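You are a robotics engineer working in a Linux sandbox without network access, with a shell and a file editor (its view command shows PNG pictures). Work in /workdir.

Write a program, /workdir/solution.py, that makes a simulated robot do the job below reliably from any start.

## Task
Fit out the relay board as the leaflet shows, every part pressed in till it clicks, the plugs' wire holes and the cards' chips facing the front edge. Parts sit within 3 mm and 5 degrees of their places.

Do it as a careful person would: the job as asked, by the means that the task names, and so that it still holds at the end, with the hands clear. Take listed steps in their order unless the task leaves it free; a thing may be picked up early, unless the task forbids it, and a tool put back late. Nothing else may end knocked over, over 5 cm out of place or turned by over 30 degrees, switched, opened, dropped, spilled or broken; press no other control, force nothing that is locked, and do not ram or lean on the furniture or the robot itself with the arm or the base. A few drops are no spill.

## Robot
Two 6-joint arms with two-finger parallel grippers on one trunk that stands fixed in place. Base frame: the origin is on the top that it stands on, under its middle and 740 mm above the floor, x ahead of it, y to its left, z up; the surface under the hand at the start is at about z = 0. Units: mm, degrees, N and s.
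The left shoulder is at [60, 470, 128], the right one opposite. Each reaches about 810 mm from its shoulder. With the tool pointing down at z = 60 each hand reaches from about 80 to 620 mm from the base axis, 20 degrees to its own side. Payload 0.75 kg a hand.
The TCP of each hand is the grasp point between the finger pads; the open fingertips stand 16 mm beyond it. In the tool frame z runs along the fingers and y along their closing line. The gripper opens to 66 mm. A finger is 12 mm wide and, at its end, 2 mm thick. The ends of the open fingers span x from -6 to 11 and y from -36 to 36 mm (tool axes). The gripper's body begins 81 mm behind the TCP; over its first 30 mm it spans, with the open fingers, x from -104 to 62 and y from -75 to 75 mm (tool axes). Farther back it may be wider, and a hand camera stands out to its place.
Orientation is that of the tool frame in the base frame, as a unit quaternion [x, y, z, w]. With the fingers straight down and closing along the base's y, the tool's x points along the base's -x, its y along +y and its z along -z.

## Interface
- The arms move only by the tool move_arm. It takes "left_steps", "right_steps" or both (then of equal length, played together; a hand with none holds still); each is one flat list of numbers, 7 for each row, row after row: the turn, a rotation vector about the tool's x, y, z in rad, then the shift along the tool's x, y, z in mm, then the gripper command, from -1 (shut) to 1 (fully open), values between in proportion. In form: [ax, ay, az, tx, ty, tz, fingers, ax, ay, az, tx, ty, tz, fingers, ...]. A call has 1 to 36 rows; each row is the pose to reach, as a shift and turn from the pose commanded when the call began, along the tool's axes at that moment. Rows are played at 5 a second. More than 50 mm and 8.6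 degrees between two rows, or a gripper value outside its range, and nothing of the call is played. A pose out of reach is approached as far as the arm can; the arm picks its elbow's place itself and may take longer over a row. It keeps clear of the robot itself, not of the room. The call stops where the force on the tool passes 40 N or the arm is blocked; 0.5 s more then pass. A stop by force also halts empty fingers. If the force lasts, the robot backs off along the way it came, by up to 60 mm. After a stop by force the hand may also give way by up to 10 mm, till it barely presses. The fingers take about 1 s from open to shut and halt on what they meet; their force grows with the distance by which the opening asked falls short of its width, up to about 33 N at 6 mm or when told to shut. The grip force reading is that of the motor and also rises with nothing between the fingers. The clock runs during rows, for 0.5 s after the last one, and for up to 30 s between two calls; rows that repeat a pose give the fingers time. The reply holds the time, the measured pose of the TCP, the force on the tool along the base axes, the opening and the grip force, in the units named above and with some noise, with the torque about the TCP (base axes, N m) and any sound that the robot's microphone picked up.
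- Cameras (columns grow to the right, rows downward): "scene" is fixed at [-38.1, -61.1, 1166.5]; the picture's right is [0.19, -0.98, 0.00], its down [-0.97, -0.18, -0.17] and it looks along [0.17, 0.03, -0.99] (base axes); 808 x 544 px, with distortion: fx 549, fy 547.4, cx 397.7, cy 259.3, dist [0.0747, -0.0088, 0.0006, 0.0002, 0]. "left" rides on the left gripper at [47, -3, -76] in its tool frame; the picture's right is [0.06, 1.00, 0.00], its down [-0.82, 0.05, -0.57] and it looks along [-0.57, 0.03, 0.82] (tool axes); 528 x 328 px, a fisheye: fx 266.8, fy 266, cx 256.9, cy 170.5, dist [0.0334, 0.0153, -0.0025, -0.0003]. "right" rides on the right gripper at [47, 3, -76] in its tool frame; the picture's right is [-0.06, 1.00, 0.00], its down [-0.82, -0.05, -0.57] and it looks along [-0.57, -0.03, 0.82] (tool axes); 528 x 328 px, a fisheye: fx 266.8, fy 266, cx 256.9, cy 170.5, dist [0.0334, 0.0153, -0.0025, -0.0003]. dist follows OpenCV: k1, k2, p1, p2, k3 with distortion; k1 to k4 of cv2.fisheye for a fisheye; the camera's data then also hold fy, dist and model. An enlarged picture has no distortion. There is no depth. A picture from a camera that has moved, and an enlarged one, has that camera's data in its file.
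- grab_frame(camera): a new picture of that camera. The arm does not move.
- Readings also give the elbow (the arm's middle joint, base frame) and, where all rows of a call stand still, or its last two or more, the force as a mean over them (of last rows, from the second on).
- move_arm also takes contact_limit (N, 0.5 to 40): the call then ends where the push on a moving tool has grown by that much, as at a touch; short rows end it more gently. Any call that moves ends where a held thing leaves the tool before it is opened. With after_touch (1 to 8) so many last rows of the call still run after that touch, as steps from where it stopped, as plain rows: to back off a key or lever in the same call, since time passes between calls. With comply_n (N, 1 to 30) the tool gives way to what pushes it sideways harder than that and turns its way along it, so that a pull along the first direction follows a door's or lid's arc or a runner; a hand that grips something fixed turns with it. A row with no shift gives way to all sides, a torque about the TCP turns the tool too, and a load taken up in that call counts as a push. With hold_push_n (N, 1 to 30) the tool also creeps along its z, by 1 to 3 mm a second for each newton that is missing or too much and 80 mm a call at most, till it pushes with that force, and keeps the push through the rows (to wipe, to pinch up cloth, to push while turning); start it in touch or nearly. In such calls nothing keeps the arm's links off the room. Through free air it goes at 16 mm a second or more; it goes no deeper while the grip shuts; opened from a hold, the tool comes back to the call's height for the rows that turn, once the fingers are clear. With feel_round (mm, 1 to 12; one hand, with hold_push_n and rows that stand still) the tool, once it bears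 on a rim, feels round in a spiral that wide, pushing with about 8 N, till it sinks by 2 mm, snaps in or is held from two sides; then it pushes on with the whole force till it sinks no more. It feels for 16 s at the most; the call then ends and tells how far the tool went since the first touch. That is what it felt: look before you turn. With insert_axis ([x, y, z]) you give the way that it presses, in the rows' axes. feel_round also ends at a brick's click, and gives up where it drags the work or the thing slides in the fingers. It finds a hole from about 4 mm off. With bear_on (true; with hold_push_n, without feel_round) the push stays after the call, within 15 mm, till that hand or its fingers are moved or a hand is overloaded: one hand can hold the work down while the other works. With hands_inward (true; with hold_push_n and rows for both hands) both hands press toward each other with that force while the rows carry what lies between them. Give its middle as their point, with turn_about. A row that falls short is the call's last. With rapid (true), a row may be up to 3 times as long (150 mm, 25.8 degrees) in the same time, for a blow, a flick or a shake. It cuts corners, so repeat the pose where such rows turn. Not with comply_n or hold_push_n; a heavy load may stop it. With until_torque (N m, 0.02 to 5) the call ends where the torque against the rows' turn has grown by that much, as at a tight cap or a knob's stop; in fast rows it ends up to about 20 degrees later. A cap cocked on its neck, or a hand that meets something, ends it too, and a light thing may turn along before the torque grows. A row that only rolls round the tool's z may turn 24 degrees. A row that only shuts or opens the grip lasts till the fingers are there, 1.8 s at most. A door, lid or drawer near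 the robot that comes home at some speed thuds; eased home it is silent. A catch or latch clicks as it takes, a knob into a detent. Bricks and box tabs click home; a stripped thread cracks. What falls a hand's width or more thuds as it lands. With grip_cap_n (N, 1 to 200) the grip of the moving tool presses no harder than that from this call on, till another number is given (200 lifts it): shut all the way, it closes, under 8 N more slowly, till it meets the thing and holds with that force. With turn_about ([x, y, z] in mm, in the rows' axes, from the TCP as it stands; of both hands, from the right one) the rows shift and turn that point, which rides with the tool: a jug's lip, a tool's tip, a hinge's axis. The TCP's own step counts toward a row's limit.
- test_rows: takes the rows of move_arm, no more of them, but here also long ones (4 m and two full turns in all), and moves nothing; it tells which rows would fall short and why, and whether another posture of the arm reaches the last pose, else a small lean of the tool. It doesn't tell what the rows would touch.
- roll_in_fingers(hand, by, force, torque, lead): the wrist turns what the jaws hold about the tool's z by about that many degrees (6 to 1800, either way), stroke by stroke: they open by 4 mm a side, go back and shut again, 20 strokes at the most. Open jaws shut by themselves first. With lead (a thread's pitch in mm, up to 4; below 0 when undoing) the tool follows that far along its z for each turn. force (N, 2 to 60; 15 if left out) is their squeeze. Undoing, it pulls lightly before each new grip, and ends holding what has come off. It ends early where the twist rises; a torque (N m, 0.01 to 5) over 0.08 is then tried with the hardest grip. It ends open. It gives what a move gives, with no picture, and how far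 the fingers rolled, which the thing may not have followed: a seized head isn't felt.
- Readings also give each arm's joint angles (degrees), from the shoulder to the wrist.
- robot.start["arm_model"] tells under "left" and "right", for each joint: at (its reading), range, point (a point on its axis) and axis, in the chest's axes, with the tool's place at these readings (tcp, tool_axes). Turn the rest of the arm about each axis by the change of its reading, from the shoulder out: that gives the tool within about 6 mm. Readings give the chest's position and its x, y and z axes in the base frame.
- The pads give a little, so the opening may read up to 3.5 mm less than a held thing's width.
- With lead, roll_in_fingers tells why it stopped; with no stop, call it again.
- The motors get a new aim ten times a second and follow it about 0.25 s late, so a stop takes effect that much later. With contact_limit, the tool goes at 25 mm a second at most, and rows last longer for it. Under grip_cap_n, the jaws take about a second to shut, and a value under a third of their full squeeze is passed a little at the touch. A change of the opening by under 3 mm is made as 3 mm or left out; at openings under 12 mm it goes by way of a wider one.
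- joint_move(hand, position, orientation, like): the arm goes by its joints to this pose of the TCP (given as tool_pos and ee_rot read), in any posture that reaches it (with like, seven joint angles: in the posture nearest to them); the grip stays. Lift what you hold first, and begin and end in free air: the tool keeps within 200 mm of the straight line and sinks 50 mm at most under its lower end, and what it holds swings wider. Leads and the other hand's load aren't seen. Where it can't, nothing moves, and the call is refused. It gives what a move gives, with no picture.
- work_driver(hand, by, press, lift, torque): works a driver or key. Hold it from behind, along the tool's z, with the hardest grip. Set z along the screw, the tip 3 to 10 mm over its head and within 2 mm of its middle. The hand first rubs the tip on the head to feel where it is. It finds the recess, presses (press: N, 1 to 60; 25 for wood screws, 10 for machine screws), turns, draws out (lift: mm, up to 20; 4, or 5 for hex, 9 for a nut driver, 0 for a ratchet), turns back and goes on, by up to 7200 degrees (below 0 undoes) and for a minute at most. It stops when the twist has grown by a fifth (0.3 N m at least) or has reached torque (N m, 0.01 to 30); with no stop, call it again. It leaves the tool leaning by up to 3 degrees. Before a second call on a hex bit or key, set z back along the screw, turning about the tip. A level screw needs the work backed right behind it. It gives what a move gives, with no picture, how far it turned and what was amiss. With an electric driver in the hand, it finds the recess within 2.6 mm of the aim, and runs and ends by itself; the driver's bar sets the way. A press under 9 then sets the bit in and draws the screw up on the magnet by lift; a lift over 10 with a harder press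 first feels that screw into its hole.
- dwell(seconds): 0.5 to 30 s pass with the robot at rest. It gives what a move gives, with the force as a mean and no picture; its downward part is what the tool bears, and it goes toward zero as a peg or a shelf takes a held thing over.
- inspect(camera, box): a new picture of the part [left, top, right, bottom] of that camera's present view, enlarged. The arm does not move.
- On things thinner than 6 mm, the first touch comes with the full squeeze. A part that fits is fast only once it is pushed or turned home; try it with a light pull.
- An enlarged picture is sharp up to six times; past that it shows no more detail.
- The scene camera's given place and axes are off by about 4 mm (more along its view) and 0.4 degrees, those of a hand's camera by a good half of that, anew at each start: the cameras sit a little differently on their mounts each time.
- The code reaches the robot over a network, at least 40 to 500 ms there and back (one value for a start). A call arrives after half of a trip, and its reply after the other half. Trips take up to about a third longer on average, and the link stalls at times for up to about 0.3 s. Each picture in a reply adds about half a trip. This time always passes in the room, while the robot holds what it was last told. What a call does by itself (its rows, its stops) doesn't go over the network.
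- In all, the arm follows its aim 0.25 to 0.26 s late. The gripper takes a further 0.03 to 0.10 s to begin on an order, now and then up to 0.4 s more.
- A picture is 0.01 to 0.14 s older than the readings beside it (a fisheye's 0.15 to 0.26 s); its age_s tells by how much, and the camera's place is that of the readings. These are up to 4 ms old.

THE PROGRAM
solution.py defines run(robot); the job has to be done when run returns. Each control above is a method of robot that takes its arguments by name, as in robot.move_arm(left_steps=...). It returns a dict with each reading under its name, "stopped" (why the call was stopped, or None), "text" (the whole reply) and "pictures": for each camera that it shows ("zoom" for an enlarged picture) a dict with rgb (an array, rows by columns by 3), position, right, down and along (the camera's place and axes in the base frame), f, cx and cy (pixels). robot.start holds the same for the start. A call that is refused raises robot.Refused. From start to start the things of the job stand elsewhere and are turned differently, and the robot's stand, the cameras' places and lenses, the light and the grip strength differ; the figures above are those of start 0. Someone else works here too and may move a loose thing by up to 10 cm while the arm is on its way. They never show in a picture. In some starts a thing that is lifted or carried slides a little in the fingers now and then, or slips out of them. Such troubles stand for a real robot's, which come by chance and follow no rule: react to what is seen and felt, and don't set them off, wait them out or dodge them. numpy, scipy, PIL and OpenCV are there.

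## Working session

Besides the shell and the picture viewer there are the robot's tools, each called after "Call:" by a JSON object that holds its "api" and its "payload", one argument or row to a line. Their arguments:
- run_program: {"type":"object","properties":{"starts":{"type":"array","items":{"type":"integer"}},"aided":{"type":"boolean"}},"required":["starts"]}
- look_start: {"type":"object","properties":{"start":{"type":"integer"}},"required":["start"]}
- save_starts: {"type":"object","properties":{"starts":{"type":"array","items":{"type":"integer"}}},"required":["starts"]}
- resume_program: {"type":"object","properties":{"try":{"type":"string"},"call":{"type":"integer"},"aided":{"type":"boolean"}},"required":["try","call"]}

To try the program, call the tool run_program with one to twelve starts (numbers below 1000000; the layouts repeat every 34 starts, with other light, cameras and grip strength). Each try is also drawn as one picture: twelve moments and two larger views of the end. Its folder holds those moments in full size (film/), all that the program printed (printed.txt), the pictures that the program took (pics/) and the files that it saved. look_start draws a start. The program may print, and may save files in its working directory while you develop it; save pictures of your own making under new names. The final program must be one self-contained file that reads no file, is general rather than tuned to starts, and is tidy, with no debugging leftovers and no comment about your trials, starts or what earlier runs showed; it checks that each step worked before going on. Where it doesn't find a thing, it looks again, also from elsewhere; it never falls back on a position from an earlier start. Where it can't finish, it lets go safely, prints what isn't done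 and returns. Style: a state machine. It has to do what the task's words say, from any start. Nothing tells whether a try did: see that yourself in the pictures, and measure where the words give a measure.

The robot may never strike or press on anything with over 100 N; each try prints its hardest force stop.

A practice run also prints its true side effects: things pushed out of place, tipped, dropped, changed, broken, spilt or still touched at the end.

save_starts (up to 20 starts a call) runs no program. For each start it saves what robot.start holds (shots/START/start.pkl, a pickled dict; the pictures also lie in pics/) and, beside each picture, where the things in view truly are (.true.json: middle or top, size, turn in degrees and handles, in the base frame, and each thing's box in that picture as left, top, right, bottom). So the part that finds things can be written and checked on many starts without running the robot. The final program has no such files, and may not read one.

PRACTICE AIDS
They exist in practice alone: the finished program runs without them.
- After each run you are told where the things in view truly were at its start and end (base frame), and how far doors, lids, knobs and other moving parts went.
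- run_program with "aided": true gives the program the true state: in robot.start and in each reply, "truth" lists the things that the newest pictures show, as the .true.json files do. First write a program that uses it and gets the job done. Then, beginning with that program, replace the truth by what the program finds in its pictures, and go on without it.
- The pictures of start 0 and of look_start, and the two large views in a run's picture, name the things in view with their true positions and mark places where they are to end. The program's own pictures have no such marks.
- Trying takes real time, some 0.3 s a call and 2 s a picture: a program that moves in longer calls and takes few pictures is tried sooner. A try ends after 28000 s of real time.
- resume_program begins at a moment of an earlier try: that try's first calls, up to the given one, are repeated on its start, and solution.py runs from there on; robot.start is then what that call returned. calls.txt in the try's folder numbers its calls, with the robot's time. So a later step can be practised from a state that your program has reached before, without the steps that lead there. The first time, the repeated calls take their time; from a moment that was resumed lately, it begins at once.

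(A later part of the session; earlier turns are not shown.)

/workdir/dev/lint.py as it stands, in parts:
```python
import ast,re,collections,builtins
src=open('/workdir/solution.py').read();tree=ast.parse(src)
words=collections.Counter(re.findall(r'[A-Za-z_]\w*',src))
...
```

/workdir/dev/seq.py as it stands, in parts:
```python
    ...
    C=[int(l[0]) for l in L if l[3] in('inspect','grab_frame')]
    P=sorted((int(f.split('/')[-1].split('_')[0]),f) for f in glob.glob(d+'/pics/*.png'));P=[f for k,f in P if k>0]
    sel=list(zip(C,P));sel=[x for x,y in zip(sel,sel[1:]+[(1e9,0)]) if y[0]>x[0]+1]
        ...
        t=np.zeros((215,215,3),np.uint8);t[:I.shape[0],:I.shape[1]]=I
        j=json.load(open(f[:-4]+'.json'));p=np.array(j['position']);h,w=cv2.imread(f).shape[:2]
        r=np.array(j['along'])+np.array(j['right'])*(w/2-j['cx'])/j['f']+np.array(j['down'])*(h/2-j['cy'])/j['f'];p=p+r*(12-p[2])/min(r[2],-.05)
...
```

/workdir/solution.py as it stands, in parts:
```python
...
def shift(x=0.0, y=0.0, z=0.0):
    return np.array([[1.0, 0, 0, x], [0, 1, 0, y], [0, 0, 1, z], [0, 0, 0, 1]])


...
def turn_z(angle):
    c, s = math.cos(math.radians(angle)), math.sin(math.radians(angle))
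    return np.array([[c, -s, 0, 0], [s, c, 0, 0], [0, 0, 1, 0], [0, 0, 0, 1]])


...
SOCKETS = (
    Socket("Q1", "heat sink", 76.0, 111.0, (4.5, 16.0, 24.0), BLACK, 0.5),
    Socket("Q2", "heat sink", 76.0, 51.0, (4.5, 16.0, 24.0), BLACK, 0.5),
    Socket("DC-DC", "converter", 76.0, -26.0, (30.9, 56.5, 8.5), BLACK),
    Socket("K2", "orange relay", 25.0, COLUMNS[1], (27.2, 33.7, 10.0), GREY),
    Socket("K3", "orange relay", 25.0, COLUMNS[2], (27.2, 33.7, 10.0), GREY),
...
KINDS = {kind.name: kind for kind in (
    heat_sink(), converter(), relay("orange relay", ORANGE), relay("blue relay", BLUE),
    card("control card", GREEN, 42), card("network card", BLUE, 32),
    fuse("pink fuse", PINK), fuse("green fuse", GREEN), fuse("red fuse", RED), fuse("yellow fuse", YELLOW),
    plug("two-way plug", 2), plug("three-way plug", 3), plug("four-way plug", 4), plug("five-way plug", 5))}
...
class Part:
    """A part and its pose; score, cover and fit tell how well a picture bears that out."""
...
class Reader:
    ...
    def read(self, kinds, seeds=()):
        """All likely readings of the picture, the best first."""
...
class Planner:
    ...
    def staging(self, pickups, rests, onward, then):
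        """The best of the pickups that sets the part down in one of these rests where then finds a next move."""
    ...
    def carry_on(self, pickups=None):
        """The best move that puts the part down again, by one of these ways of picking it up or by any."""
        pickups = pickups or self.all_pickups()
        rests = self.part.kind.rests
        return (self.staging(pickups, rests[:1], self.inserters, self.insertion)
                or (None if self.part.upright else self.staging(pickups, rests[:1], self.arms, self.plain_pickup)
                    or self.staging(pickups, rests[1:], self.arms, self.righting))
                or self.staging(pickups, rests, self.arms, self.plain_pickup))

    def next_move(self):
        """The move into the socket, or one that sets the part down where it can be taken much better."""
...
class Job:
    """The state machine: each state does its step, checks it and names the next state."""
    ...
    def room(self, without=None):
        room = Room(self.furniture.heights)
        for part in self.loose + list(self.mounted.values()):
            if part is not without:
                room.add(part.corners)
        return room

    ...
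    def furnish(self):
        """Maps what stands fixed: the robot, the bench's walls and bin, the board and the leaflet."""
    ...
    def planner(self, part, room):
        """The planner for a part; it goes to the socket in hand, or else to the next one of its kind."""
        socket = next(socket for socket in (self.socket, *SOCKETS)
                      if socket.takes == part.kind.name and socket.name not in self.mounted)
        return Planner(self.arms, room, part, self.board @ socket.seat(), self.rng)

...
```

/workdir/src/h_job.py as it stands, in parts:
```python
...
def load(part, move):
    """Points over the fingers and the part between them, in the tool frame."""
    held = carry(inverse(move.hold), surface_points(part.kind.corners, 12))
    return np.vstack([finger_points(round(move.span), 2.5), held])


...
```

View /workdir/tmp/seqA.png

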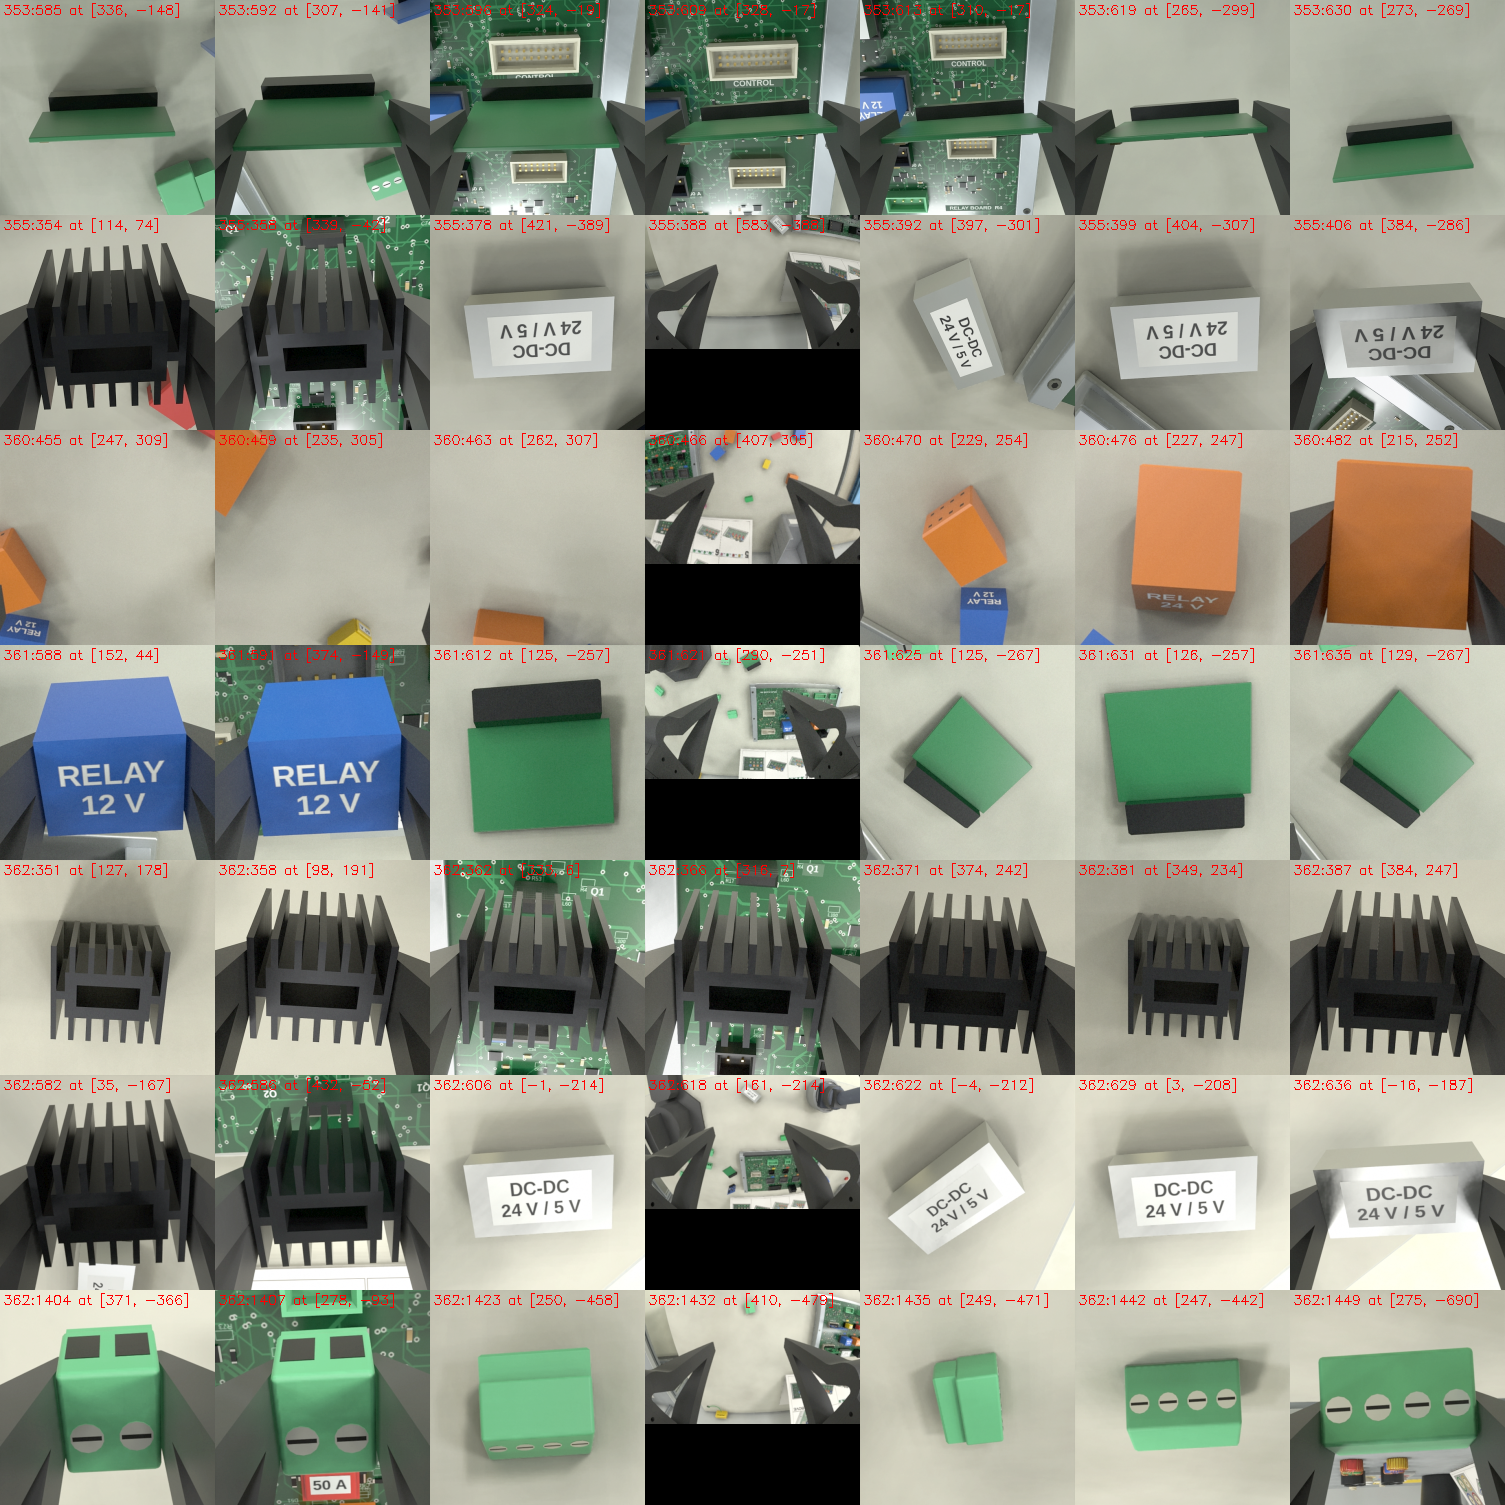

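Call:
{"api": "run_program", "payload": {
  "starts": [364,365,366,367,368,369,370,371,372,373]
}}

```text
start 364: the program ran to its end; ended at 1573 s after 1093 calls; force stops 0; side effects: none; picture: runs/027_start364/film.png
truly, at the start (base frame, mm): blue relay middle [357.0, 152.0, 11.0], turned -140.0 degrees; orange relay middle [263.0, 154.0, 17.0], turned -96.0 degrees; orange relay middle [404.0, 226.0, 17.0], turned -67.0 degrees; blue relay middle [245.0, 290.0, 17.0], turned -103.0 degrees; pink fuse middle [94.0, -2.0, 7.0], turned 139.0 degrees; green fuse middle [413.0, 94.0, 7.0], turned 92.0 degrees; red fuse middle [184.0, 108.0, 7.0], turned -162.0 degrees; yellow fuse middle [198.0, 247.0, 7.0], turned -76.0 degrees; three-way terminal plug middle [145.0, -237.0, 13.0], turned -97.0 degrees; five-way terminal plug middle [285.0, -603.0, 9.0], turned -46.0 degrees; two-way terminal plug middle [250.0, -324.0, 13.0], turned -71.0 degrees; four-way terminal plug middle [288.0, -432.0, 9.0], turned -30.0 degrees; green control card middle [318.0, -312.0, 23.0], turned -112.0 degrees; blue network card middle [182.0, -436.0, 23.0], turned -73.0 degrees; silver converter middle [387.0, -478.0, 10.0], turned -56.0 degrees; heat sink middle [119.0, -115.0, 12.0], turned -42.0 degrees
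truly, at the end (base frame, mm): blue relay middle [332.0, -149.0, 43.0], turned 90.0 degrees; orange relay middle [332.0, -39.0, 43.0], turned -90.0 degrees; orange relay middle [332.0, -94.0, 43.0], turned -90.0 degrees; blue relay middle [332.0, 16.0, 43.0], turned 90.0 degrees; pink fuse middle [282.0, 16.0, 39.0], turned 90.0 degrees; green fuse middle [282.0, -39.0, 39.0], turned -90.0 degrees; red fuse middle [282.0, -94.0, 39.0], turned 90.0 degrees; yellow fuse middle [282.0, -149.0, 39.0], turned 90.0 degrees; three-way terminal plug middle [232.0, 16.0, 38.0], turned -90.0 degrees; five-way terminal plug middle [232.0, -39.0, 38.0], turned -90.0 degrees; two-way terminal plug middle [232.0, -93.0, 38.0], turned -90.0 degrees; four-way terminal plug middle [232.0, -149.0, 38.0], turned -90.0 degrees; green control card middle [363.0, -208.0, 49.0], turned -90.0 degrees; blue network card middle [288.0, -208.0, 49.0], turned -90.0 degrees; silver converter middle [383.0, -125.0, 35.0], turned -90.0 degrees; heat sink middle [383.0, 12.0, 41.0], turned -90.0 degrees
All parts are in.

start 365: the program ran to its end; ended at 1711 s after 1188 calls; force stops 0; side effects: none; picture: runs/027_start365/film.png
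truly, at the start (base frame, mm): blue relay middle [362.0, 300.0, 17.0], turned -94.0 degrees; orange relay middle [223.0, 312.0, 17.0], turned -94.0 degrees; orange relay middle [210.0, 406.0, 11.0], turned -114.0 degrees; blue relay middle [338.0, 527.0, 11.0], turned 70.0 degrees; pink fuse middle [269.0, 498.0, 7.0], turned -21.0 degrees; green fuse middle [271.0, -154.0, 7.0], turned 75.0 degrees; red fuse middle [289.0, 443.0, 7.0], turned 49.0 degrees; yellow fuse middle [159.0, 92.0, 7.0], turned -36.0 degrees; three-way terminal plug middle [260.0, -269.0, 13.0], turned -45.0 degrees; five-way terminal plug middle [112.0, -344.0, 13.0], turned -120.0 degrees; two-way terminal plug middle [244.0, -220.0, 8.0], turned -20.0 degrees; four-way terminal plug middle [94.0, -184.0, 13.0], turned -95.0 degrees; green control card middle [374.0, -208.0, 23.0], turned -113.0 degrees; blue network card middle [359.0, -288.0, 5.0], turned 1.0 degrees; silver converter middle [94.0, -239.0, 10.0], turned 178.0 degrees; heat sink middle [401.0, 423.0, 12.0], turned -99.0 degrees
truly, at the end (base frame, mm): blue relay middle [332.0, 166.0, 43.0], turned 90.0 degrees; orange relay middle [332.0, 111.0, 43.0], turned -90.0 degrees; orange relay middle [332.0, 56.0, 43.0], turned 90.0 degrees; blue relay middle [332.0, 1.0, 43.0], turned 90.0 degrees; pink fuse middle [282.0, 166.0, 39.0], turned 90.0 degrees; green fuse middle [282.0, 111.0, 39.0], turned 90.0 degrees; red fuse middle [282.0, 56.0, 39.0], turned 90.0 degrees; yellow fuse middle [282.0, 1.0, 39.0], turned 90.0 degrees; three-way terminal plug middle [232.0, 166.0, 38.0], turned -90.0 degrees; five-way terminal plug middle [232.0, 111.0, 38.0], turned -90.0 degrees; two-way terminal plug middle [232.0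, 56.0, 38.0], turned -90.0 degrees; four-way terminal plug middle [232.0, 1.0, 38.0], turned -90.0 degrees; green control card middle [363.0, -58.0, 49.0], turned -90.0 degrees; blue network card middle [288.0, -58.0, 49.0], turned -90.0 degrees; silver converter middle [383.0, 25.0, 35.0], turned -89.0 degrees; heat sink middle [383.0, 162.0, 41.0], turned 90.0 degrees
All parts are in.

start 366: the program ran to its end; ended at 1540 s after 1089 calls; force stops 0; side effects: none; picture: runs/027_start366/film.png
truly, at the start (base frame, mm): blue relay middle [102.0, 224.0, 11.0], turned -22.0 degrees; orange relay middle [345.0, 293.0, 17.0], turned -112.0 degrees; orange relay middle [190.0, 329.0, 17.0], turned -120.0 degrees; blue relay middle [285.0, 313.0, 17.0], turned -84.0 degrees; pink fuse middle [340.0, 345.0, 7.0], turned -170.0 degrees; green fuse middle [204.0, 251.0, 7.0], turned -82.0 degrees; red fuse middle [374.0, 184.0, 7.0], turned 66.0 degrees; yellow fuse middle [260.0, 407.0, 7.0], turned -96.0 degrees; three-way terminal plug middle [218.0, -304.0, 13.0], turned -95.0 degrees; five-way terminal plug middle [297.0, -421.0, 9.0], turned 88.0 degrees; two-way terminal plug middle [85.0, -166.0, 8.0], turned -63.0 degrees; four-way terminal plug middle [47.0, -271.0, 13.0], turned -99.0 degrees; green control card middle [263.0, -223.0, 5.0], turned 28.0 degrees; blue network card middle [129.0, -331.0, 23.0], turned -83.0 degrees; silver converter middle [111.0, -92.0, 10.0], turned -116.0 degrees; heat sink middle [82.0, 28.0, 12.0], turned 30.0 degrees
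truly, at the end (base frame, mm): blue relay middle [282.0, -49.0, 43.0], turned -90.0 degrees; orange relay middle [282.0, 61.0, 43.0], turned 90.0 degrees; orange relay middle [282.0, 6.0, 43.0], turned 90.0 degrees; blue relay middle [282.0, 116.0, 43.0], turned -90.0 degrees; pink fuse middle [232.0, 116.0, 39.0], turned 90.0 degrees; green fuse middle [232.0, 61.0, 39.0], turned 90.0 degrees; red fuse middle [232.0, 6.0, 39.0], turned 90.0 degrees; yellow fuse middle [232.0, -49.0, 39.0], turned 90.0 degrees; three-way terminal plug middle [182.0, 116.0, 38.0], turned -90.0 degrees; five-way terminal plug middle [182.0, 61.0, 38.0], turned -90.0 degrees; two-way terminal plug middle [182.0, 6.0, 38.0], turned -90.0 degrees; four-way terminal plug middle [182.0, -49.0, 38.0], turned -90.0 degrees; green control card middle [313.0, -108.0, 49.0], turned -90.0 degrees; blue network card middle [238.0, -108.0, 49.0], turned -90.0 degrees; silver converter middle [333.0, -25.0, 35.0], turned 90.0 degrees; heat sink middle [333.0, 112.0, 41.0], turned 90.0 degrees
All parts are in.

start 367: the program ran to its end; ended at 1566 s after 1111 calls; force stops 0; side effects: none; picture: runs/027_start367/film.png
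truly, at the start (base frame, mm): blue relay middle [325.0, 99.0, 17.0], turned -82.0 degrees; orange relay middle [227.0, 208.0, 17.0], turned -84.0 degrees; orange relay middle [358.0, 176.0, 17.0], turned -75.0 degrees; blue relay middle [193.0, 328.0, 11.0], turned 160.0 degrees; pink fuse middle [225.0, 112.0, 7.0], turned 141.0 degrees; green fuse middle [310.0, 151.0, 7.0], turned -20.0 degrees; red fuse middle [308.0, 262.0, 7.0], turned 103.0 degrees; yellow fuse middle [481.0, 267.0, 7.0], turned -100.0 degrees; three-way terminal plug middle [87.0, -307.0, 13.0], turned -84.0 degrees; five-way terminal plug middle [206.0, -522.0, 9.0], turned 160.0 degrees; two-way terminal plug middle [202.0, -350.0, 13.0], turned -83.0 degrees; four-way terminal plug middle [347.0, -360.0, 13.0], turned -107.0 degrees; green control card middle [297.0, -331.0, 23.0], turned -73.0 degrees; blue network card middle [301.0, -435.0, 5.0], turned -37.0 degrees; silver converter middle [152.0, -255.0, 10.0], turned -159.0 degrees; heat sink middle [87.0, -79.0, 12.0], turned 147.0 degrees
truly, at the end (base frame, mm): blue relay middle [332.0, 16.0, 43.0], turned -90.0 degrees; orange relay middle [332.0, -94.0, 43.0], turned -90.0 degrees; orange relay middle [332.0, -39.0, 43.0], turned 90.0 degrees; blue relay middle [332.0, -149.0, 43.0], turned 90.0 degrees; pink fuse middle [282.0, 16.0, 39.0], turned 89.0 degrees; green fuse middle [282.0, -39.0, 39.0], turned -90.0 degrees; red fuse middle [282.0, -94.0, 39.0], turned 90.0 degrees; yellow fuse middle [282.0, -149.0, 39.0], turned 90.0 degrees; three-way terminal plug middle [232.0, 16.0, 38.0], turned -90.0 degrees; five-way terminal plug middle [232.0, -39.0, 38.0], turned -90.0 degrees; two-way terminal plug middle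 [232.0, -94.0, 38.0], turned -90.0 degrees; four-way terminal plug middle [232.0, -149.0, 38.0], turned -90.0 degrees; green control card middle [363.0, -208.0, 49.0], turned -90.0 degrees; blue network card middle [288.0, -208.0, 49.0], turned -90.0 degrees; silver converter middle [383.0, -125.0, 35.0], turned 90.0 degrees; heat sink middle [383.0, -48.0, 41.0], turned 90.0 degrees
All parts are in.

start 368: the program ran to its end; ended at 1568 s after 1037 calls; force stops 0; side effects: none; picture: runs/027_start368/film.png
truly, at the start (base frame, mm): blue relay middle [407.0, 222.0, 17.0], turned -91.0 degrees; orange relay middle [202.0, 214.0, 11.0], turned -111.0 degrees; orange relay middle [382.0, 274.0, 17.0], turned -93.0 degrees; blue relay middle [320.0, 443.0, 17.0], turned -100.0 degrees; pink fuse middle [314.0, 340.0, 7.0], turned 78.0 degrees; green fuse middle [348.0, 393.0, 7.0], turned -37.0 degrees; red fuse middle [315.0, 220.0, 7.0], turned -51.0 degrees; yellow fuse middle [465.0, 92.0, 7.0], turned -119.0 degrees; three-way terminal plug middle [206.0, -246.0, 13.0], turned -100.0 degrees; five-way terminal plug middle [238.0, -399.0, 9.0], turned -36.0 degrees; two-way terminal plug middle [217.0, -200.0, 8.0], turned -92.0 degrees; four-way terminal plug middle [98.0, -254.0, 13.0], turned -64.0 degrees; green control card middle [154.0, -211.0, 23.0], turned -119.0 degrees; blue network card middle [323.0, -216.0, 23.0], turned -69.0 degrees; silver converter middle [142.0, 58.0, 10.0], turned 52.0 degrees; heat sink middle [432.0, 364.0, 12.0], turned -21.0 degrees
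truly, at the end (base frame, mm): blue relay middle [332.0, 116.0, 43.0], turned -90.0 degrees; orange relay middle [332.0, 6.0, 43.0], turned 90.0 degrees; orange relay middle [332.0, 61.0, 43.0], turned -90.0 degrees; blue relay middle [332.0, -49.0, 43.0], turned -90.0 degrees; pink fuse middle [282.0, 116.0, 39.0], turned 90.0 degrees; green fuse middle [282.0, 61.0, 39.0], turned 90.0 degrees; red fuse middle [282.0, 6.0, 39.0], turned 89.0 degrees; yellow fuse middle [282.0, -49.0, 39.0], turned -90.0 degrees; three-way terminal plug middle [232.0, 116.0, 38.0], turned -90.0 degrees; five-way terminal plug middle [232.0, 61.0, 38.0], turned -90.0 degrees; two-way terminal plug middle [232.0, 6.0, 38.0], turned -90.0 degrees; four-way terminal plug middle [232.0, -49.0, 38.0], turned -90.0 degrees; green control card middle [363.0, -108.0, 49.0], turned -90.0 degrees; blue network card middle [288.0, -108.0, 49.0], turned -90.0 degrees; silver converter middle [383.0, -25.0, 35.0], turned 90.0 degrees; heat sink middle [383.0, 112.0, 41.0], turned 90.0 degrees
All parts are in.

start 369: the program ran to its end; ended at 1999 s after 1082 calls; force stops 0; side effects: none; picture: runs/027_start369/film.png
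truly, at the start (base frame, mm): blue relay middle [219.0, 144.0, 17.0], turned -67.0 degrees; orange relay middle [384.0, 125.0, 17.0], turned -71.0 degrees; orange relay middle [409.0, 198.0, 11.0], turned -94.0 degrees; blue relay middle [203.0, 288.0, 11.0], turned -2.0 degrees; pink fuse middle [305.0, 238.0, 7.0], turned -11.0 degrees; green fuse middle [202.0, 221.0, 7.0], turned -128.0 degrees; red fuse middle [145.0, 307.0, 7.0], turned 59.0 degrees; yellow fuse middle [80.0, 163.0, 7.0], turned -46.0 degrees; three-way terminal plug middle [164.0, -390.0, 13.0], turned -49.0 degrees; five-way terminal plug middle [365.0, -485.0, 9.0], turned -101.0 degrees; two-way terminal plug middle [160.0, -209.0, 8.0], turned -18.0 degrees; four-way terminal plug middle [311.0, -455.0, 13.0], turned -71.0 degrees; green control card middle [291.0, -377.0, 23.0], turned -69.0 degrees; blue network card middle [378.0, -347.0, 5.0], turned 151.0 degrees; silver converter middle [113.0, -302.0, 10.0], turned 109.0 degrees; heat sink middle [132.0, -5.0, 12.0], turned 147.0 degrees
truly, at the end (base frame, mm): blue relay middle [332.0, 16.0, 43.0], turned -90.0 degrees; orange relay middle [332.0, -39.0, 43.0], turned -90.0 degrees; orange relay middle [332.0, -94.0, 43.0], turned 90.0 degrees; blue relay middle [332.0, -149.0, 43.0], turned 90.0 degrees; pink fuse middle [282.0, 16.0, 39.0], turned 90.0 degrees; green fuse middle [282.0, -39.0, 39.0], turned -90.0 degrees; red fuse middle [282.0, -94.0, 39.0], turned 90.0 degrees; yellow fuse middle [282.0, -149.0, 39.0], turned 91.0 degrees; three-way terminal plug middle [232.0, 16.0, 38.0], turned -90.0 degrees; five-way terminal plug middle [232.0, -39.0, 38.0], turned -90.0 degrees; two-way terminal plug middle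 [232.0, -94.0, 38.0], turned -90.0 degrees; four-way terminal plug middle [232.0, -149.0, 38.0], turned -90.0 degrees; green control card middle [363.0, -208.0, 49.0], turned -90.0 degrees; blue network card middle [288.0, -208.0, 49.0], turned -90.0 degrees; silver converter middle [383.0, -125.0, 35.0], turned 90.0 degrees; heat sink middle [383.0, 12.0, 41.0], turned 90.0 degrees
All parts are in.

start 370: the program ran to its end; ended at 2638 s after 1569 calls; force stops 0; side effects: none; picture: runs/027_start370/film.png
truly, at the start (base frame, mm): blue relay middle [199.0, 209.0, 11.0], turned -87.0 degrees; orange relay middle [366.0, 295.0, 17.0], turned -135.0 degrees; orange relay middle [337.0, 235.0, 11.0], turned 118.0 degrees; blue relay middle [131.0, 345.0, 11.0], turned -157.0 degrees; pink fuse middle [200.0, 462.0, 7.0], turned -94.0 degrees; green fuse middle [273.0, 248.0, 7.0], turned -38.0 degrees; red fuse middle [67.0, 111.0, 7.0], turned 29.0 degrees; yellow fuse middle [158.0, 267.0, 7.0], turned -44.0 degrees; three-way terminal plug middle [198.0, -296.0, 13.0], turned -42.0 degrees; five-way terminal plug middle [65.0, -339.0, 9.0], turned -75.0 degrees; two-way terminal plug middle [300.0, -210.0, 8.0], turned -128.0 degrees; four-way terminal plug middle [276.0, -280.0, 9.0], turned 6.0 degrees; green control card middle [235.0, -225.0, 23.0], turned -63.0 degrees; blue network card middle [101.0, -197.0, 23.0], turned -87.0 degrees; silver converter middle [364.0, -220.0, 10.0], turned 100.0 degrees; heat sink middle [96.0, 211.0, 12.0], turned -166.0 degrees
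truly, at the end (base frame, mm): blue relay middle [282.0, 116.0, 43.0], turned 90.0 degrees; orange relay middle [282.0, 61.0, 43.0], turned 90.0 degrees; orange relay middle [282.0, 6.0, 43.0], turned 90.0 degrees; blue relay middle [282.0, -49.0, 43.0], turned 90.0 degrees; pink fuse middle [366.0, 356.0, 13.0], turned -66.0 degrees; green fuse middle [232.0, 61.0, 39.0], turned 90.0 degrees; red fuse middle [232.0, 6.0, 39.0], turned 90.0 degrees; yellow fuse middle [232.0, -49.0, 39.0], turned 90.0 degrees; three-way terminal plug middle [182.0, 116.0, 38.0], turned -90.0 degrees; five-way terminal plug middle [182.0, 61.0, 38.0], turned -90.0 degrees; two-way terminal plug middle [182.0, 6.0, 38.0], turned -90.0 degrees; four-way terminal plug middle [182.0, -49.0, 38.0], turned -90.0 degrees; green control card middle [313.0, -108.0, 49.0], turned -90.0 degrees; blue network card middle [238.0, -108.0, 49.0], turned -90.0 degrees; silver converter middle [333.0, -25.0, 35.0], turned 90.0 degrees; heat sink middle [333.0, 52.0, 41.0], turned 90.0 degrees
Not fitted: F1

start 371: the program ran to its end; ended at 2024 s after 1127 calls; force stops 0; side effects: none; picture: runs/027_start371/film.png
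truly, at the start (base frame, mm): blue relay middle [166.0, 89.0, 17.0], turned -82.0 degrees; orange relay middle [359.0, 131.0, 11.0], turned -26.0 degrees; orange relay middle [244.0, 226.0, 11.0], turned -10.0 degrees; blue relay middle [322.0, 289.0, 11.0], turned -103.0 degrees; pink fuse middle [431.0, 173.0, 7.0], turned -78.0 degrees; green fuse middle [203.0, 135.0, 7.0], turned 106.0 degrees; red fuse middle [109.0, 306.0, 7.0], turned 25.0 degrees; yellow fuse middle [308.0, 180.0, 7.0], turned 91.0 degrees; three-way terminal plug middle [122.0, -245.0, 9.0], turned -117.0 degrees; five-way terminal plug middle [346.0, -497.0, 9.0], turned -86.0 degrees; two-way terminal plug middle [151.0, -322.0, 13.0], turned -82.0 degrees; four-way terminal plug middle [168.0, -367.0, 13.0], turned -138.0 degrees; green control card middle [319.0, -319.0, 23.0], turned -77.0 degrees; blue network card middle [364.0, -375.0, 23.0], turned -95.0 degrees; silver converter middle [63.0, -264.0, 10.0], turned -58.0 degrees; heat sink middle [16.0, 236.0, 12.0], turned 104.0 degrees
truly, at the end (base frame, mm): blue relay middle [332.0, 16.0, 43.0], turned -90.0 degrees; orange relay middle [332.0, -94.0, 43.0], turned 90.0 degrees; orange relay middle [332.0, -39.0, 43.0], turned -90.0 degrees; blue relay middle [332.0, -149.0, 43.0], turned 90.0 degrees; pink fuse middle [282.0, 16.0, 39.0], turned 90.0 degrees; green fuse middle [282.0, -39.0, 39.0], turned -90.0 degrees; red fuse middle [282.0, -94.0, 39.0], turned 89.0 degrees; yellow fuse middle [282.0, -149.0, 39.0], turned 90.0 degrees; three-way terminal plug middle [232.0, 16.0, 38.0], turned -90.0 degrees; five-way terminal plug middle [232.0, -39.0, 38.0], turned -90.0 degrees; two-way terminal plug middle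 [232.0, -94.0, 38.0], turned -90.0 degrees; four-way terminal plug middle [232.0, -149.0, 38.0], turned -90.0 degrees; green control card middle [363.0, -208.0, 49.0], turned -90.0 degrees; blue network card middle [288.0, -208.0, 49.0], turned -90.0 degrees; silver converter middle [383.0, -125.0, 35.0], turned 90.0 degrees; heat sink middle [383.0, -48.0, 41.0], turned 90.0 degrees
All parts are in.

start 372: the program ran to its end; ended at 1925 s after 1134 calls; force stops 0; side effects: none; picture: runs/027_start372/film.png
truly, at the start (base frame, mm): blue relay middle [275.0, 204.0, 11.0], turned -54.0 degrees; orange relay middle [339.0, 238.0, 17.0], turned -120.0 degrees; orange relay middle [243.0, 357.0, 11.0], turned -114.0 degrees; blue relay middle [230.0, 468.0, 11.0], turned -148.0 degrees; pink fuse middle [150.0, 184.0, 7.0], turned -138.0 degrees; green fuse middle [156.0, 248.0, 7.0], turned 44.0 degrees; red fuse middle [516.0, 349.0, 7.0], turned -118.0 degrees; yellow fuse middle [141.0, 17.0, 7.0], turned 69.0 degrees; three-way terminal plug middle [270.0, -262.0, 13.0], turned -61.0 degrees; five-way terminal plug middle [336.0, -469.0, 9.0], turned 116.0 degrees; two-way terminal plug middle [215.0, -242.0, 13.0], turned -46.0 degrees; four-way terminal plug middle [92.0, -189.0, 13.0], turned -73.0 degrees; green control card middle [316.0, -278.0, 23.0], turned -89.0 degrees; blue network card middle [353.0, -299.0, 23.0], turned -65.0 degrees; silver converter middle [137.0, -338.0, 10.0], turned -158.0 degrees; heat sink middle [262.0, 272.0, 12.0], turned -104.0 degrees
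truly, at the end (base frame, mm): blue relay middle [332.0, 116.0, 43.0], turned 90.0 degrees; orange relay middle [332.0, 61.0, 43.0], turned 90.0 degrees; orange relay middle [332.0, 6.0, 43.0], turned 90.0 degrees; blue relay middle [332.0, -49.0, 43.0], turned -90.0 degrees; pink fuse middle [282.0, 116.0, 39.0], turned 90.0 degrees; green fuse middle [282.0, 61.0, 39.0], turned 90.0 degrees; red fuse middle [282.0, 6.0, 39.0], turned 90.0 degrees; yellow fuse middle [282.0, -49.0, 39.0], turned 90.0 degrees; three-way terminal plug middle [232.0, 117.0, 38.0], turned -90.0 degrees; five-way terminal plug middle [232.0, 61.0, 38.0], turned -90.0 degrees; two-way terminal plug middle [232.0, 6.0, 38.0], turned -90.0 degrees; four-way terminal plug middle [232.0, -49.0, 38.0], turned -90.0 degrees; green control card middle [363.0, -108.0, 49.0], turned -90.0 degrees; blue network card middle [288.0, -108.0, 49.0], turned -90.0 degrees; silver converter middle [383.0, -25.0, 35.0], turned 90.0 degrees; heat sink middle [383.0, 52.0, 41.0], turned 90.0 degrees
All parts are in.

start 373: the program ran to its end; ended at 1866 s after 1143 calls; force stops 0; side effects: none; picture: runs/027_start373/film.png
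truly, at the start (base frame, mm): blue relay middle [135.0, 277.0, 11.0], turned -96.0 degrees; orange relay middle [268.0, 266.0, 17.0], turned -78.0 degrees; orange relay middle [245.0, 397.0, 11.0], turned -74.0 degrees; blue relay middle [218.0, 478.0, 11.0], turned 143.0 degrees; pink fuse middle [369.0, 360.0, 7.0], turned 122.0 degrees; green fuse middle [107.0, 185.0, 7.0], turned 84.0 degrees; red fuse middle [102.0, 354.0, 7.0], turned -20.0 degrees; yellow fuse middle [446.0, 278.0, 7.0], turned -56.0 degrees; three-way terminal plug middle [121.0, -172.0, 9.0], turned -174.0 degrees; five-way terminal plug middle [53.0, -341.0, 13.0], turned -75.0 degrees; two-way terminal plug middle [70.0, -85.0, 13.0], turned -82.0 degrees; four-way terminal plug middle [78.0, -144.0, 13.0], turned -66.0 degrees; green control card middle [241.0, -194.0, 23.0], turned -119.0 degrees; blue network card middle [326.0, -299.0, 23.0], turned -101.0 degrees; silver converter middle [339.0, -206.0, 10.0], turned 109.0 degrees; heat sink middle [214.0, 259.0, 12.0], turned -163.0 degrees
truly, at the end (base frame, mm): blue relay middle [282.0, 166.0, 43.0], turned 90.0 degrees; orange relay middle [282.0, 111.0, 43.0], turned -90.0 degrees; orange relay middle [282.0, 56.0, 43.0], turned 90.0 degrees; blue relay middle [282.0, 1.0, 43.0], turned 90.0 degrees; pink fuse middle [232.0, 166.0, 39.0], turned 90.0 degrees; green fuse middle [232.0, 111.0, 39.0], turned 90.0 degrees; red fuse middle [232.0, 56.0, 39.0], turned 90.0 degrees; yellow fuse middle [232.0, 1.0, 39.0], turned 90.0 degrees; three-way terminal plug middle [182.0, 166.0, 38.0], turned -90.0 degrees; five-way terminal plug middle [182.0, 111.0, 38.0], turned -90.0 degrees; two-way terminal plug middle [182.0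, 56.0, 38.0], turned -90.0 degrees; four-way terminal plug middle [182.0, 1.0, 38.0], turned -90.0 degrees; green control card middle [313.0, -58.0, 49.0], turned -90.0 degrees; blue network card middle [238.0, -58.0, 49.0], turned -90.0 degrees; silver converter middle [333.0, 25.0, 35.0], turned 90.0 degrees; heat sink middle [333.0, 162.0, 41.0], turned 90.0 degrees
All parts are in.
```

```bash
cd /workdir; python dev/chk.py 027; python - <<'E'
L=[l.split() for l in open('runs/027_start370/calls.txt') if l[0].isdigit()]
code={'move_arm':'m','inspect':'i','test_rows':'t','grab_frame':'G','joint_move':'J'}
seq=''.join(code[l[3]] for l in L)
for a in range(640,1400,100): print(a+1,L[a][1],seq[a:a+100])
E
```

```text
364 17 lateG [] extra []
365 17 lateG [] extra []
366 17 lateG [] extra []
367 18 lateG [529] extra []
     526 704.4 miitmiimmmmmmmmmmJtttmiimmmmmmJ tmGtmitmiit
368 17 lateG [] extra []
369 17 lateG [] extra []
370 16 lateG [] extra []
371 17 lateG [372] extra []
372 17 lateG [] extra []
373 17 lateG [] extra []
641 881.3 mmitmimmmmmmmmmmmJtmmtttmimmmmmitmimmmmmmmmJtttmimmmmmitmimmmmmmmmJtmmtttmimmmmmiitmiimmmmmtttmiitmi
741 1012.6 imtttmiimmmmmiitmiimmmmmtttmiimmmmmiitmiimmmmmtttmiimmmmmiitmiimmmmmtttmiimmmmmiitmiimmmmmtttmiimmmm
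841 1274.0 miitmiimmmmmtttmiimmmmmiitmiimmmmmtttmiimmmmmiitmiimmmmmtttmiimmmmmiitmiimmmmmtttmiimmmmmiitmiimmmmm
941 1532.3 tttmiimmmmmiitmiimmmmmtttmiimmmmmiitmiimmmmmtttmiimmmmmiitmiimmmmmtttmiimmmmmiitmiimmmmmtttmiimmmmmi
1041 1760.3 itmiimmmmmtttmiimmmmmiitmiimmmmmtttmiimmmmmiitmiimmmmmtttmiimmmmmiitmiimmmmmtttmiimmmmmiitmiimmmmmtt
1141 1990.8 tmiimmmmmiitmimmmmmtttmiimmmmmitmiimmmmmtttmiimmmmmiitmimmmmmmmmJtttmiimmmmmiitmiimmmmmtttmiimmmmmii
1241 2136.3 tmmiimmmmmtttmimmmmmitmimmmmmmmmmmJtttmiimmmmmiitmiimmmmmtttmimmmmmiitmimmmmmmmmJtmmtttmiimmmmmiitmi
1341 2281.5 mmmmmtmmtttmimmmmmiitmimmmmmmmmmJtmmtttmiimmmmmitmimmmmmmtttmiimmmmmiitmmiimmmmmtttmmiimmmmmiitmmimm
```

View /workdir/tmp/ends.png

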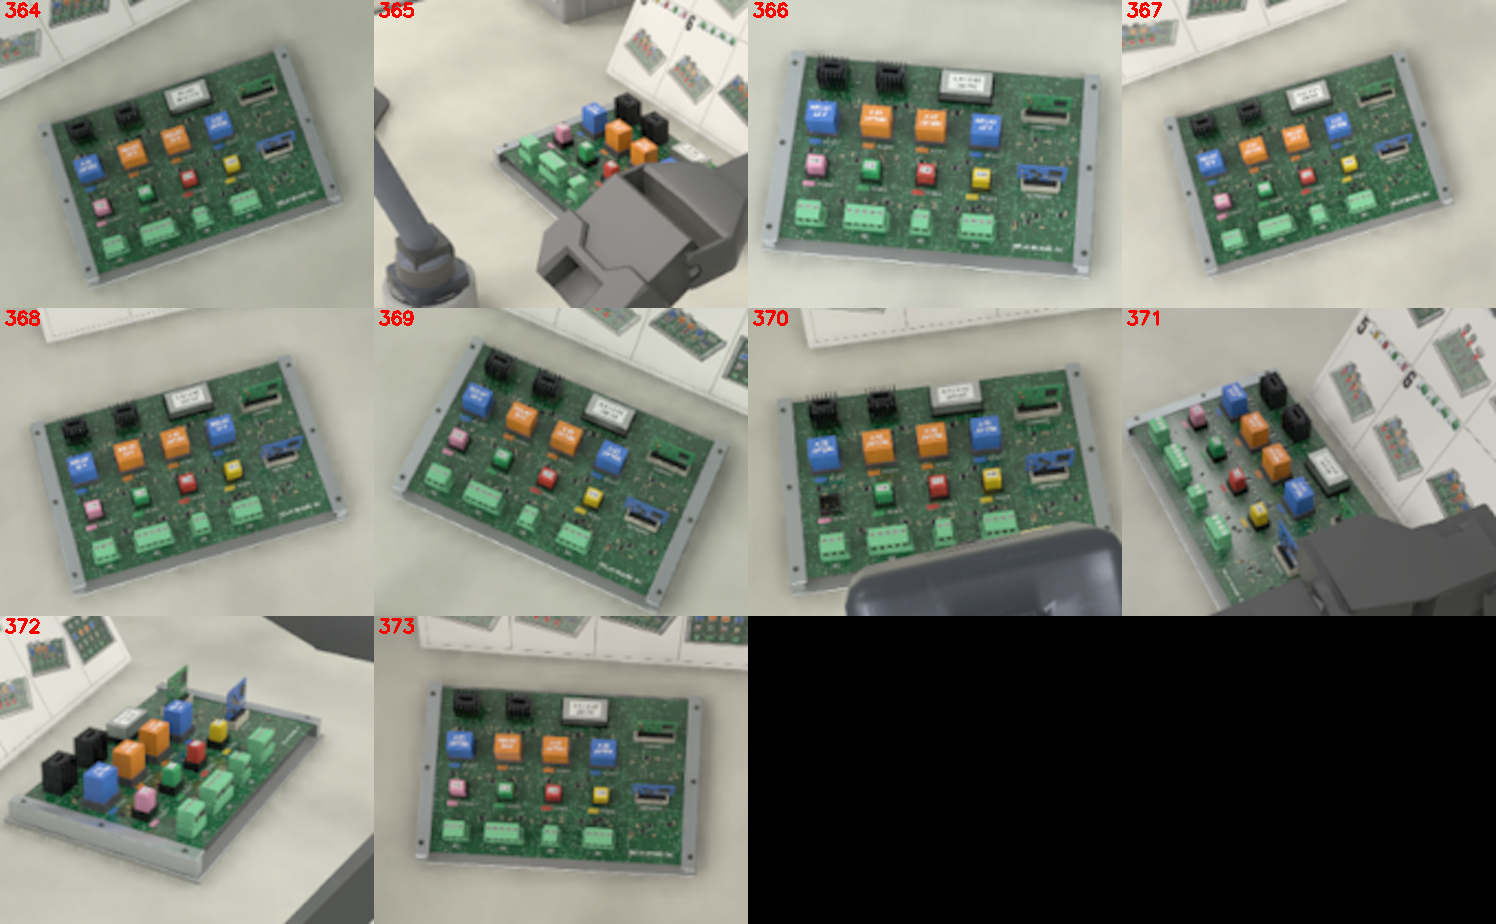

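```bash
cd /workdir; python - <<'E'
import glob,json,cv2,numpy as np
d='runs/027_start370'
L=[l.split() for l in open(d+'/calls.txt') if l[0].isdigit()]
C=[int(l[0]) for l in L if l[3] in('inspect','grab_frame')]
P=sorted((int(f.split('/')[-1].split('_')[0]),f) for f in glob.glob(d+'/pics/*.png'));P=[f for k,f in P if k>0]
sel=list(zip(C,P));sel=[x for x,y in zip(sel,sel[1:]+[(1e9,0)]) if y[0]>x[0]+1]
sel=[x for x in sel if 708<x[0]<1165];T=[]
for k,(c,f) in enumerate(sel):
    j=json.load(open(f[:-4]+'.json'));p=np.array(j['position'])
    if k<30: print(c,L[c-1][1],p.round(),np.round(j['along'],2))
    if k<18:
        I=cv2.imread(f);s=215/max(I.shape[:2]);I=cv2.resize(I,None,fx=s,fy=s,interpolation=cv2.INTER_AREA);I=(255*(I/255.)**0.7).astype(np.uint8)
        t=np.zeros((215,215,3),np.uint8);t[:I.shape[0],:I.shape[1]]=I
        cv2.putText(t,f'{c}',(3,14),0,0.45,(0,0,255),1);T.append(t)
cv2.imwrite('tmp/seqA.png',np.vstack([np.hstack(T[i:i+6]) for i in (0,6,12)]))
E
ls runs/027_start370/film
```

```text
715 979.1 [260. 456. 164.] [ 0.02  0.02 -1.  ]
722 989.3 [215. 460. 164.] [ 0.    0.03 -1.  ]
726 994.7 [238. 318.  92.] [ 0.66  0.75 -0.02]
737 1008.4 [276. 364. 178.] [ 0.38  0.44 -0.81]
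741 1012.6 [218. 419. 168.] [ 0.76 -0.21 -0.62]
748 1049.4 [335. 430. 181.] [-0.34 -0.45 -0.82]
755 1059.4 [335. 429. 168.] [-0.34 -0.45 -0.82]
759 1061.9 [357. 427. 166.] [-0.39 -0.39 -0.83]
770 1103.1 [357. 426. 182.] [-0.4  -0.39 -0.83]
777 1113.2 [359. 427. 169.] [-0.41 -0.39 -0.82]
781 1115.9 [384. 415. 169.] [-0.48 -0.25 -0.84]
792 1157.0 [385. 415. 182.] [-0.49 -0.26 -0.83]
799 1167.2 [386. 415. 170.] [-0.49 -0.26 -0.83]
803 1169.4 [405. 394. 166.] [-0.5  -0.25 -0.83]
814 1210.6 [404. 394. 182.] [-0.5  -0.25 -0.83]
821 1220.7 [405. 394. 168.] [-0.5  -0.25 -0.83]
825 1223.0 [402. 417. 168.] [-0.46 -0.29 -0.84]
836 1264.1 [403. 419. 182.] [-0.47 -0.3  -0.83]
843 1274.2 [403. 418. 169.] [-0.47 -0.3  -0.83]
847 1276.6 [382. 462. 170.] [-0.44 -0.33 -0.84]
858 1317.8 [380. 462. 184.] [-0.44 -0.33 -0.83]
865 1327.9 [386. 464. 168.] [-0.45 -0.34 -0.83]
869 1330.5 [372. 511. 169.] [-0.33 -0.44 -0.84]
880 1372.1 [374. 511. 180.] [-0.34 -0.45 -0.83]
887 1382.4 [374. 513. 166.] [-0.34 -0.45 -0.82]
891 1385.0 [367. 515. 166.] [-0.24 -0.5  -0.83]
902 1426.3 [366. 517. 185.] [-0.24 -0.51 -0.83]
909 1436.4 [367. 516. 166.] [-0.25 -0.52 -0.82]
913 1439.8 [405. 498. 168.] [-0.48 -0.26 -0.84]
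924 1481.0 [404. 497. 183.] [-0.49 -0.27 -0.83]
00_0s.png
01_72s.png
02_119s.png
03_245s.png
04_387s.png
05_660s.png
06_814s.png
07_1118s.png
08_1424s.png
09_2010s.png
10_2346s.png
11_2638s.png
```

View /workdir/tmp/seqA.png

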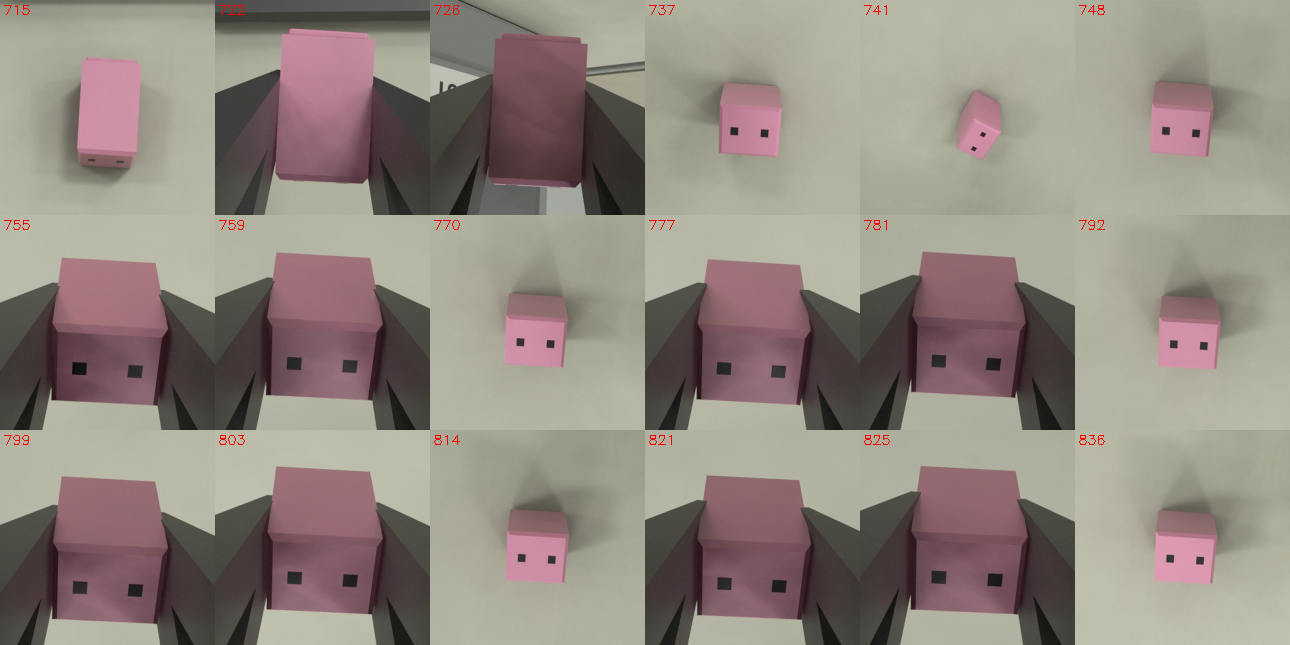

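```bash
cd /workdir; for r in 025 026 027; do for d in runs/${r}_*; do echo -n "$(basename $d | sed 's/.*start//') $(stat -c %y $d/pics/000_scene.png | cut -c12-16)-$(stat -c %y $d/film.png | cut -c12-16); "; done; echo; done; nproc; uptime
python - <<'E'
t=open('/workdir/solution.py').read()
a='''        rests = self.part.kind.rests
        return (self.staging(pickups, rests[:1], self.inserters, self.insertion)
                or (None if self.part.upright else self.staging(pickups, rests[:1], self.arms, self.plain_pickup)
                    or self.staging(pickups, rests[1:], self.arms, self.righting))
'''
b='''        rests = self.part.kind.rests
        lying = [rest for rest in rests if abs(rest[2, 2]) < 0.5]
        return (self.staging(pickups, rests[:1], self.inserters, self.insertion)
                or (None if self.part.upright else self.staging(pickups, rests[:1], self.arms, self.plain_pickup)
                    or self.staging(pickups, lying, self.arms, self.righting))
'''
assert t.count(a)==1
open('/workdir/tmp/fixed.py','w').write(t.replace(a,b))
E
cat > dev/flip.py <<'E'
import sys,glob,pickle,time,runpy,numpy as np
S=runpy.run_path(sys.argv[1]);globals().update({k:v for k,v in S.items() if not k.startswith('__')})
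class R: start=pickle.load(open(sorted(glob.glob('/workdir/shots/*/start.pkl'))[0],'rb'))
job=Job(R());job.board=shift(257,1,24);job.leaflet=shift(470,0);job.furnish()
for name,x,y in [c.split(',') for c in sys.argv[2:]]:
    job.socket=next(s for s in SOCKETS if s.takes==name);kind=KINDS[name]
    part=Part(kind,shift(float(x),float(y))@turn_z(24)@kind.rests[3]);out=[];t=time.process_time()
    for _ in range(4 if 'fixed' in sys.argv[1] else 1):
        m=job.planner(part,job.room()).next_move()
        if m is None: out.append('NONE');break
        out.append('insert' if m.inserts else {1:'upright',0:'lying',-1:'head-down'}[round(m.target[2,2])]+f'({m.cost:.0f})')
        if m.inserts: break
        part=Part(kind,m.target)
    print(sys.argv[1],name,x,y,out,round(time.process_time()-t),'s',flush=True)
E
export OMP_NUM_THREADS=1 OPENBLAS_NUM_THREADS=1
timeout 150 python dev/flip.py solution.py "pink fuse,366,356" &
timeout 150 python dev/flip.py tmp/fixed.py "pink fuse,366,356" "pink fuse,320,420" "orange relay,250,300" "heat sink,150,200" "four-way plug,250,-300" "two-way plug,150,-250" & wait
```

```text
340 00:00-00:00; 341 00:00-00:00; 342 00:00-00:00; 343 00:00-00:00; 344 00:00-00:00; 345 00:00-00:00; 346 00:00-00:00; 347 00:00-00:00; 348 00:00-00:00; 349 00:00-00:00; 350 00:00-00:00; 351 00:00-00:00; 
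352 00:00-00:00; 353 00:00-00:00; 354 00:00-00:00; 355 00:00-00:00; 356 00:00-00:00; 357 00:00-00:00; 358 00:00-00:00; 359 00:00-00:00; 360 00:00-00:00; 361 00:00-00:00; 362 00:00-00:00; 363 00:00-00:00; 
364 00:00-00:00; 365 00:00-00:00; 366 00:00-00:00; 367 00:00-00:00; 368 00:00-00:00; 369 00:00-00:00; 370 00:00-00:00; 371 00:00-00:00; 372 00:00-00:00; 373 00:00-00:00; 
2
 10:32:58 up 21:19,  0 users,  load average: 0.02, 0.02, 0.17
tmp/fixed.py pink fuse 366 356 ['lying(12)', 'upright(5)', 'insert'] 1 s
tmp/fixed.py pink fuse 320 420 ['lying(12)', 'upright(5)', 'insert'] 1 s
tmp/fixed.py orange relay 250 300 ['lying(7)', 'upright(4)', 'insert'] 1 s
tmp/fixed.py heat sink 150 200 ['lying(7)', 'upright(3)', 'insert'] 1 s
tmp/fixed.py four-way plug 250 -300 ['lying(8)', 'upright(4)', 'insert'] 1 s
tmp/fixed.py two-way plug 150 -250 ['lying(9)', 'upright(3)', 'insert'] 1 s
solution.py pink fuse 366 356 ['head-down(0)'] 108 s
```

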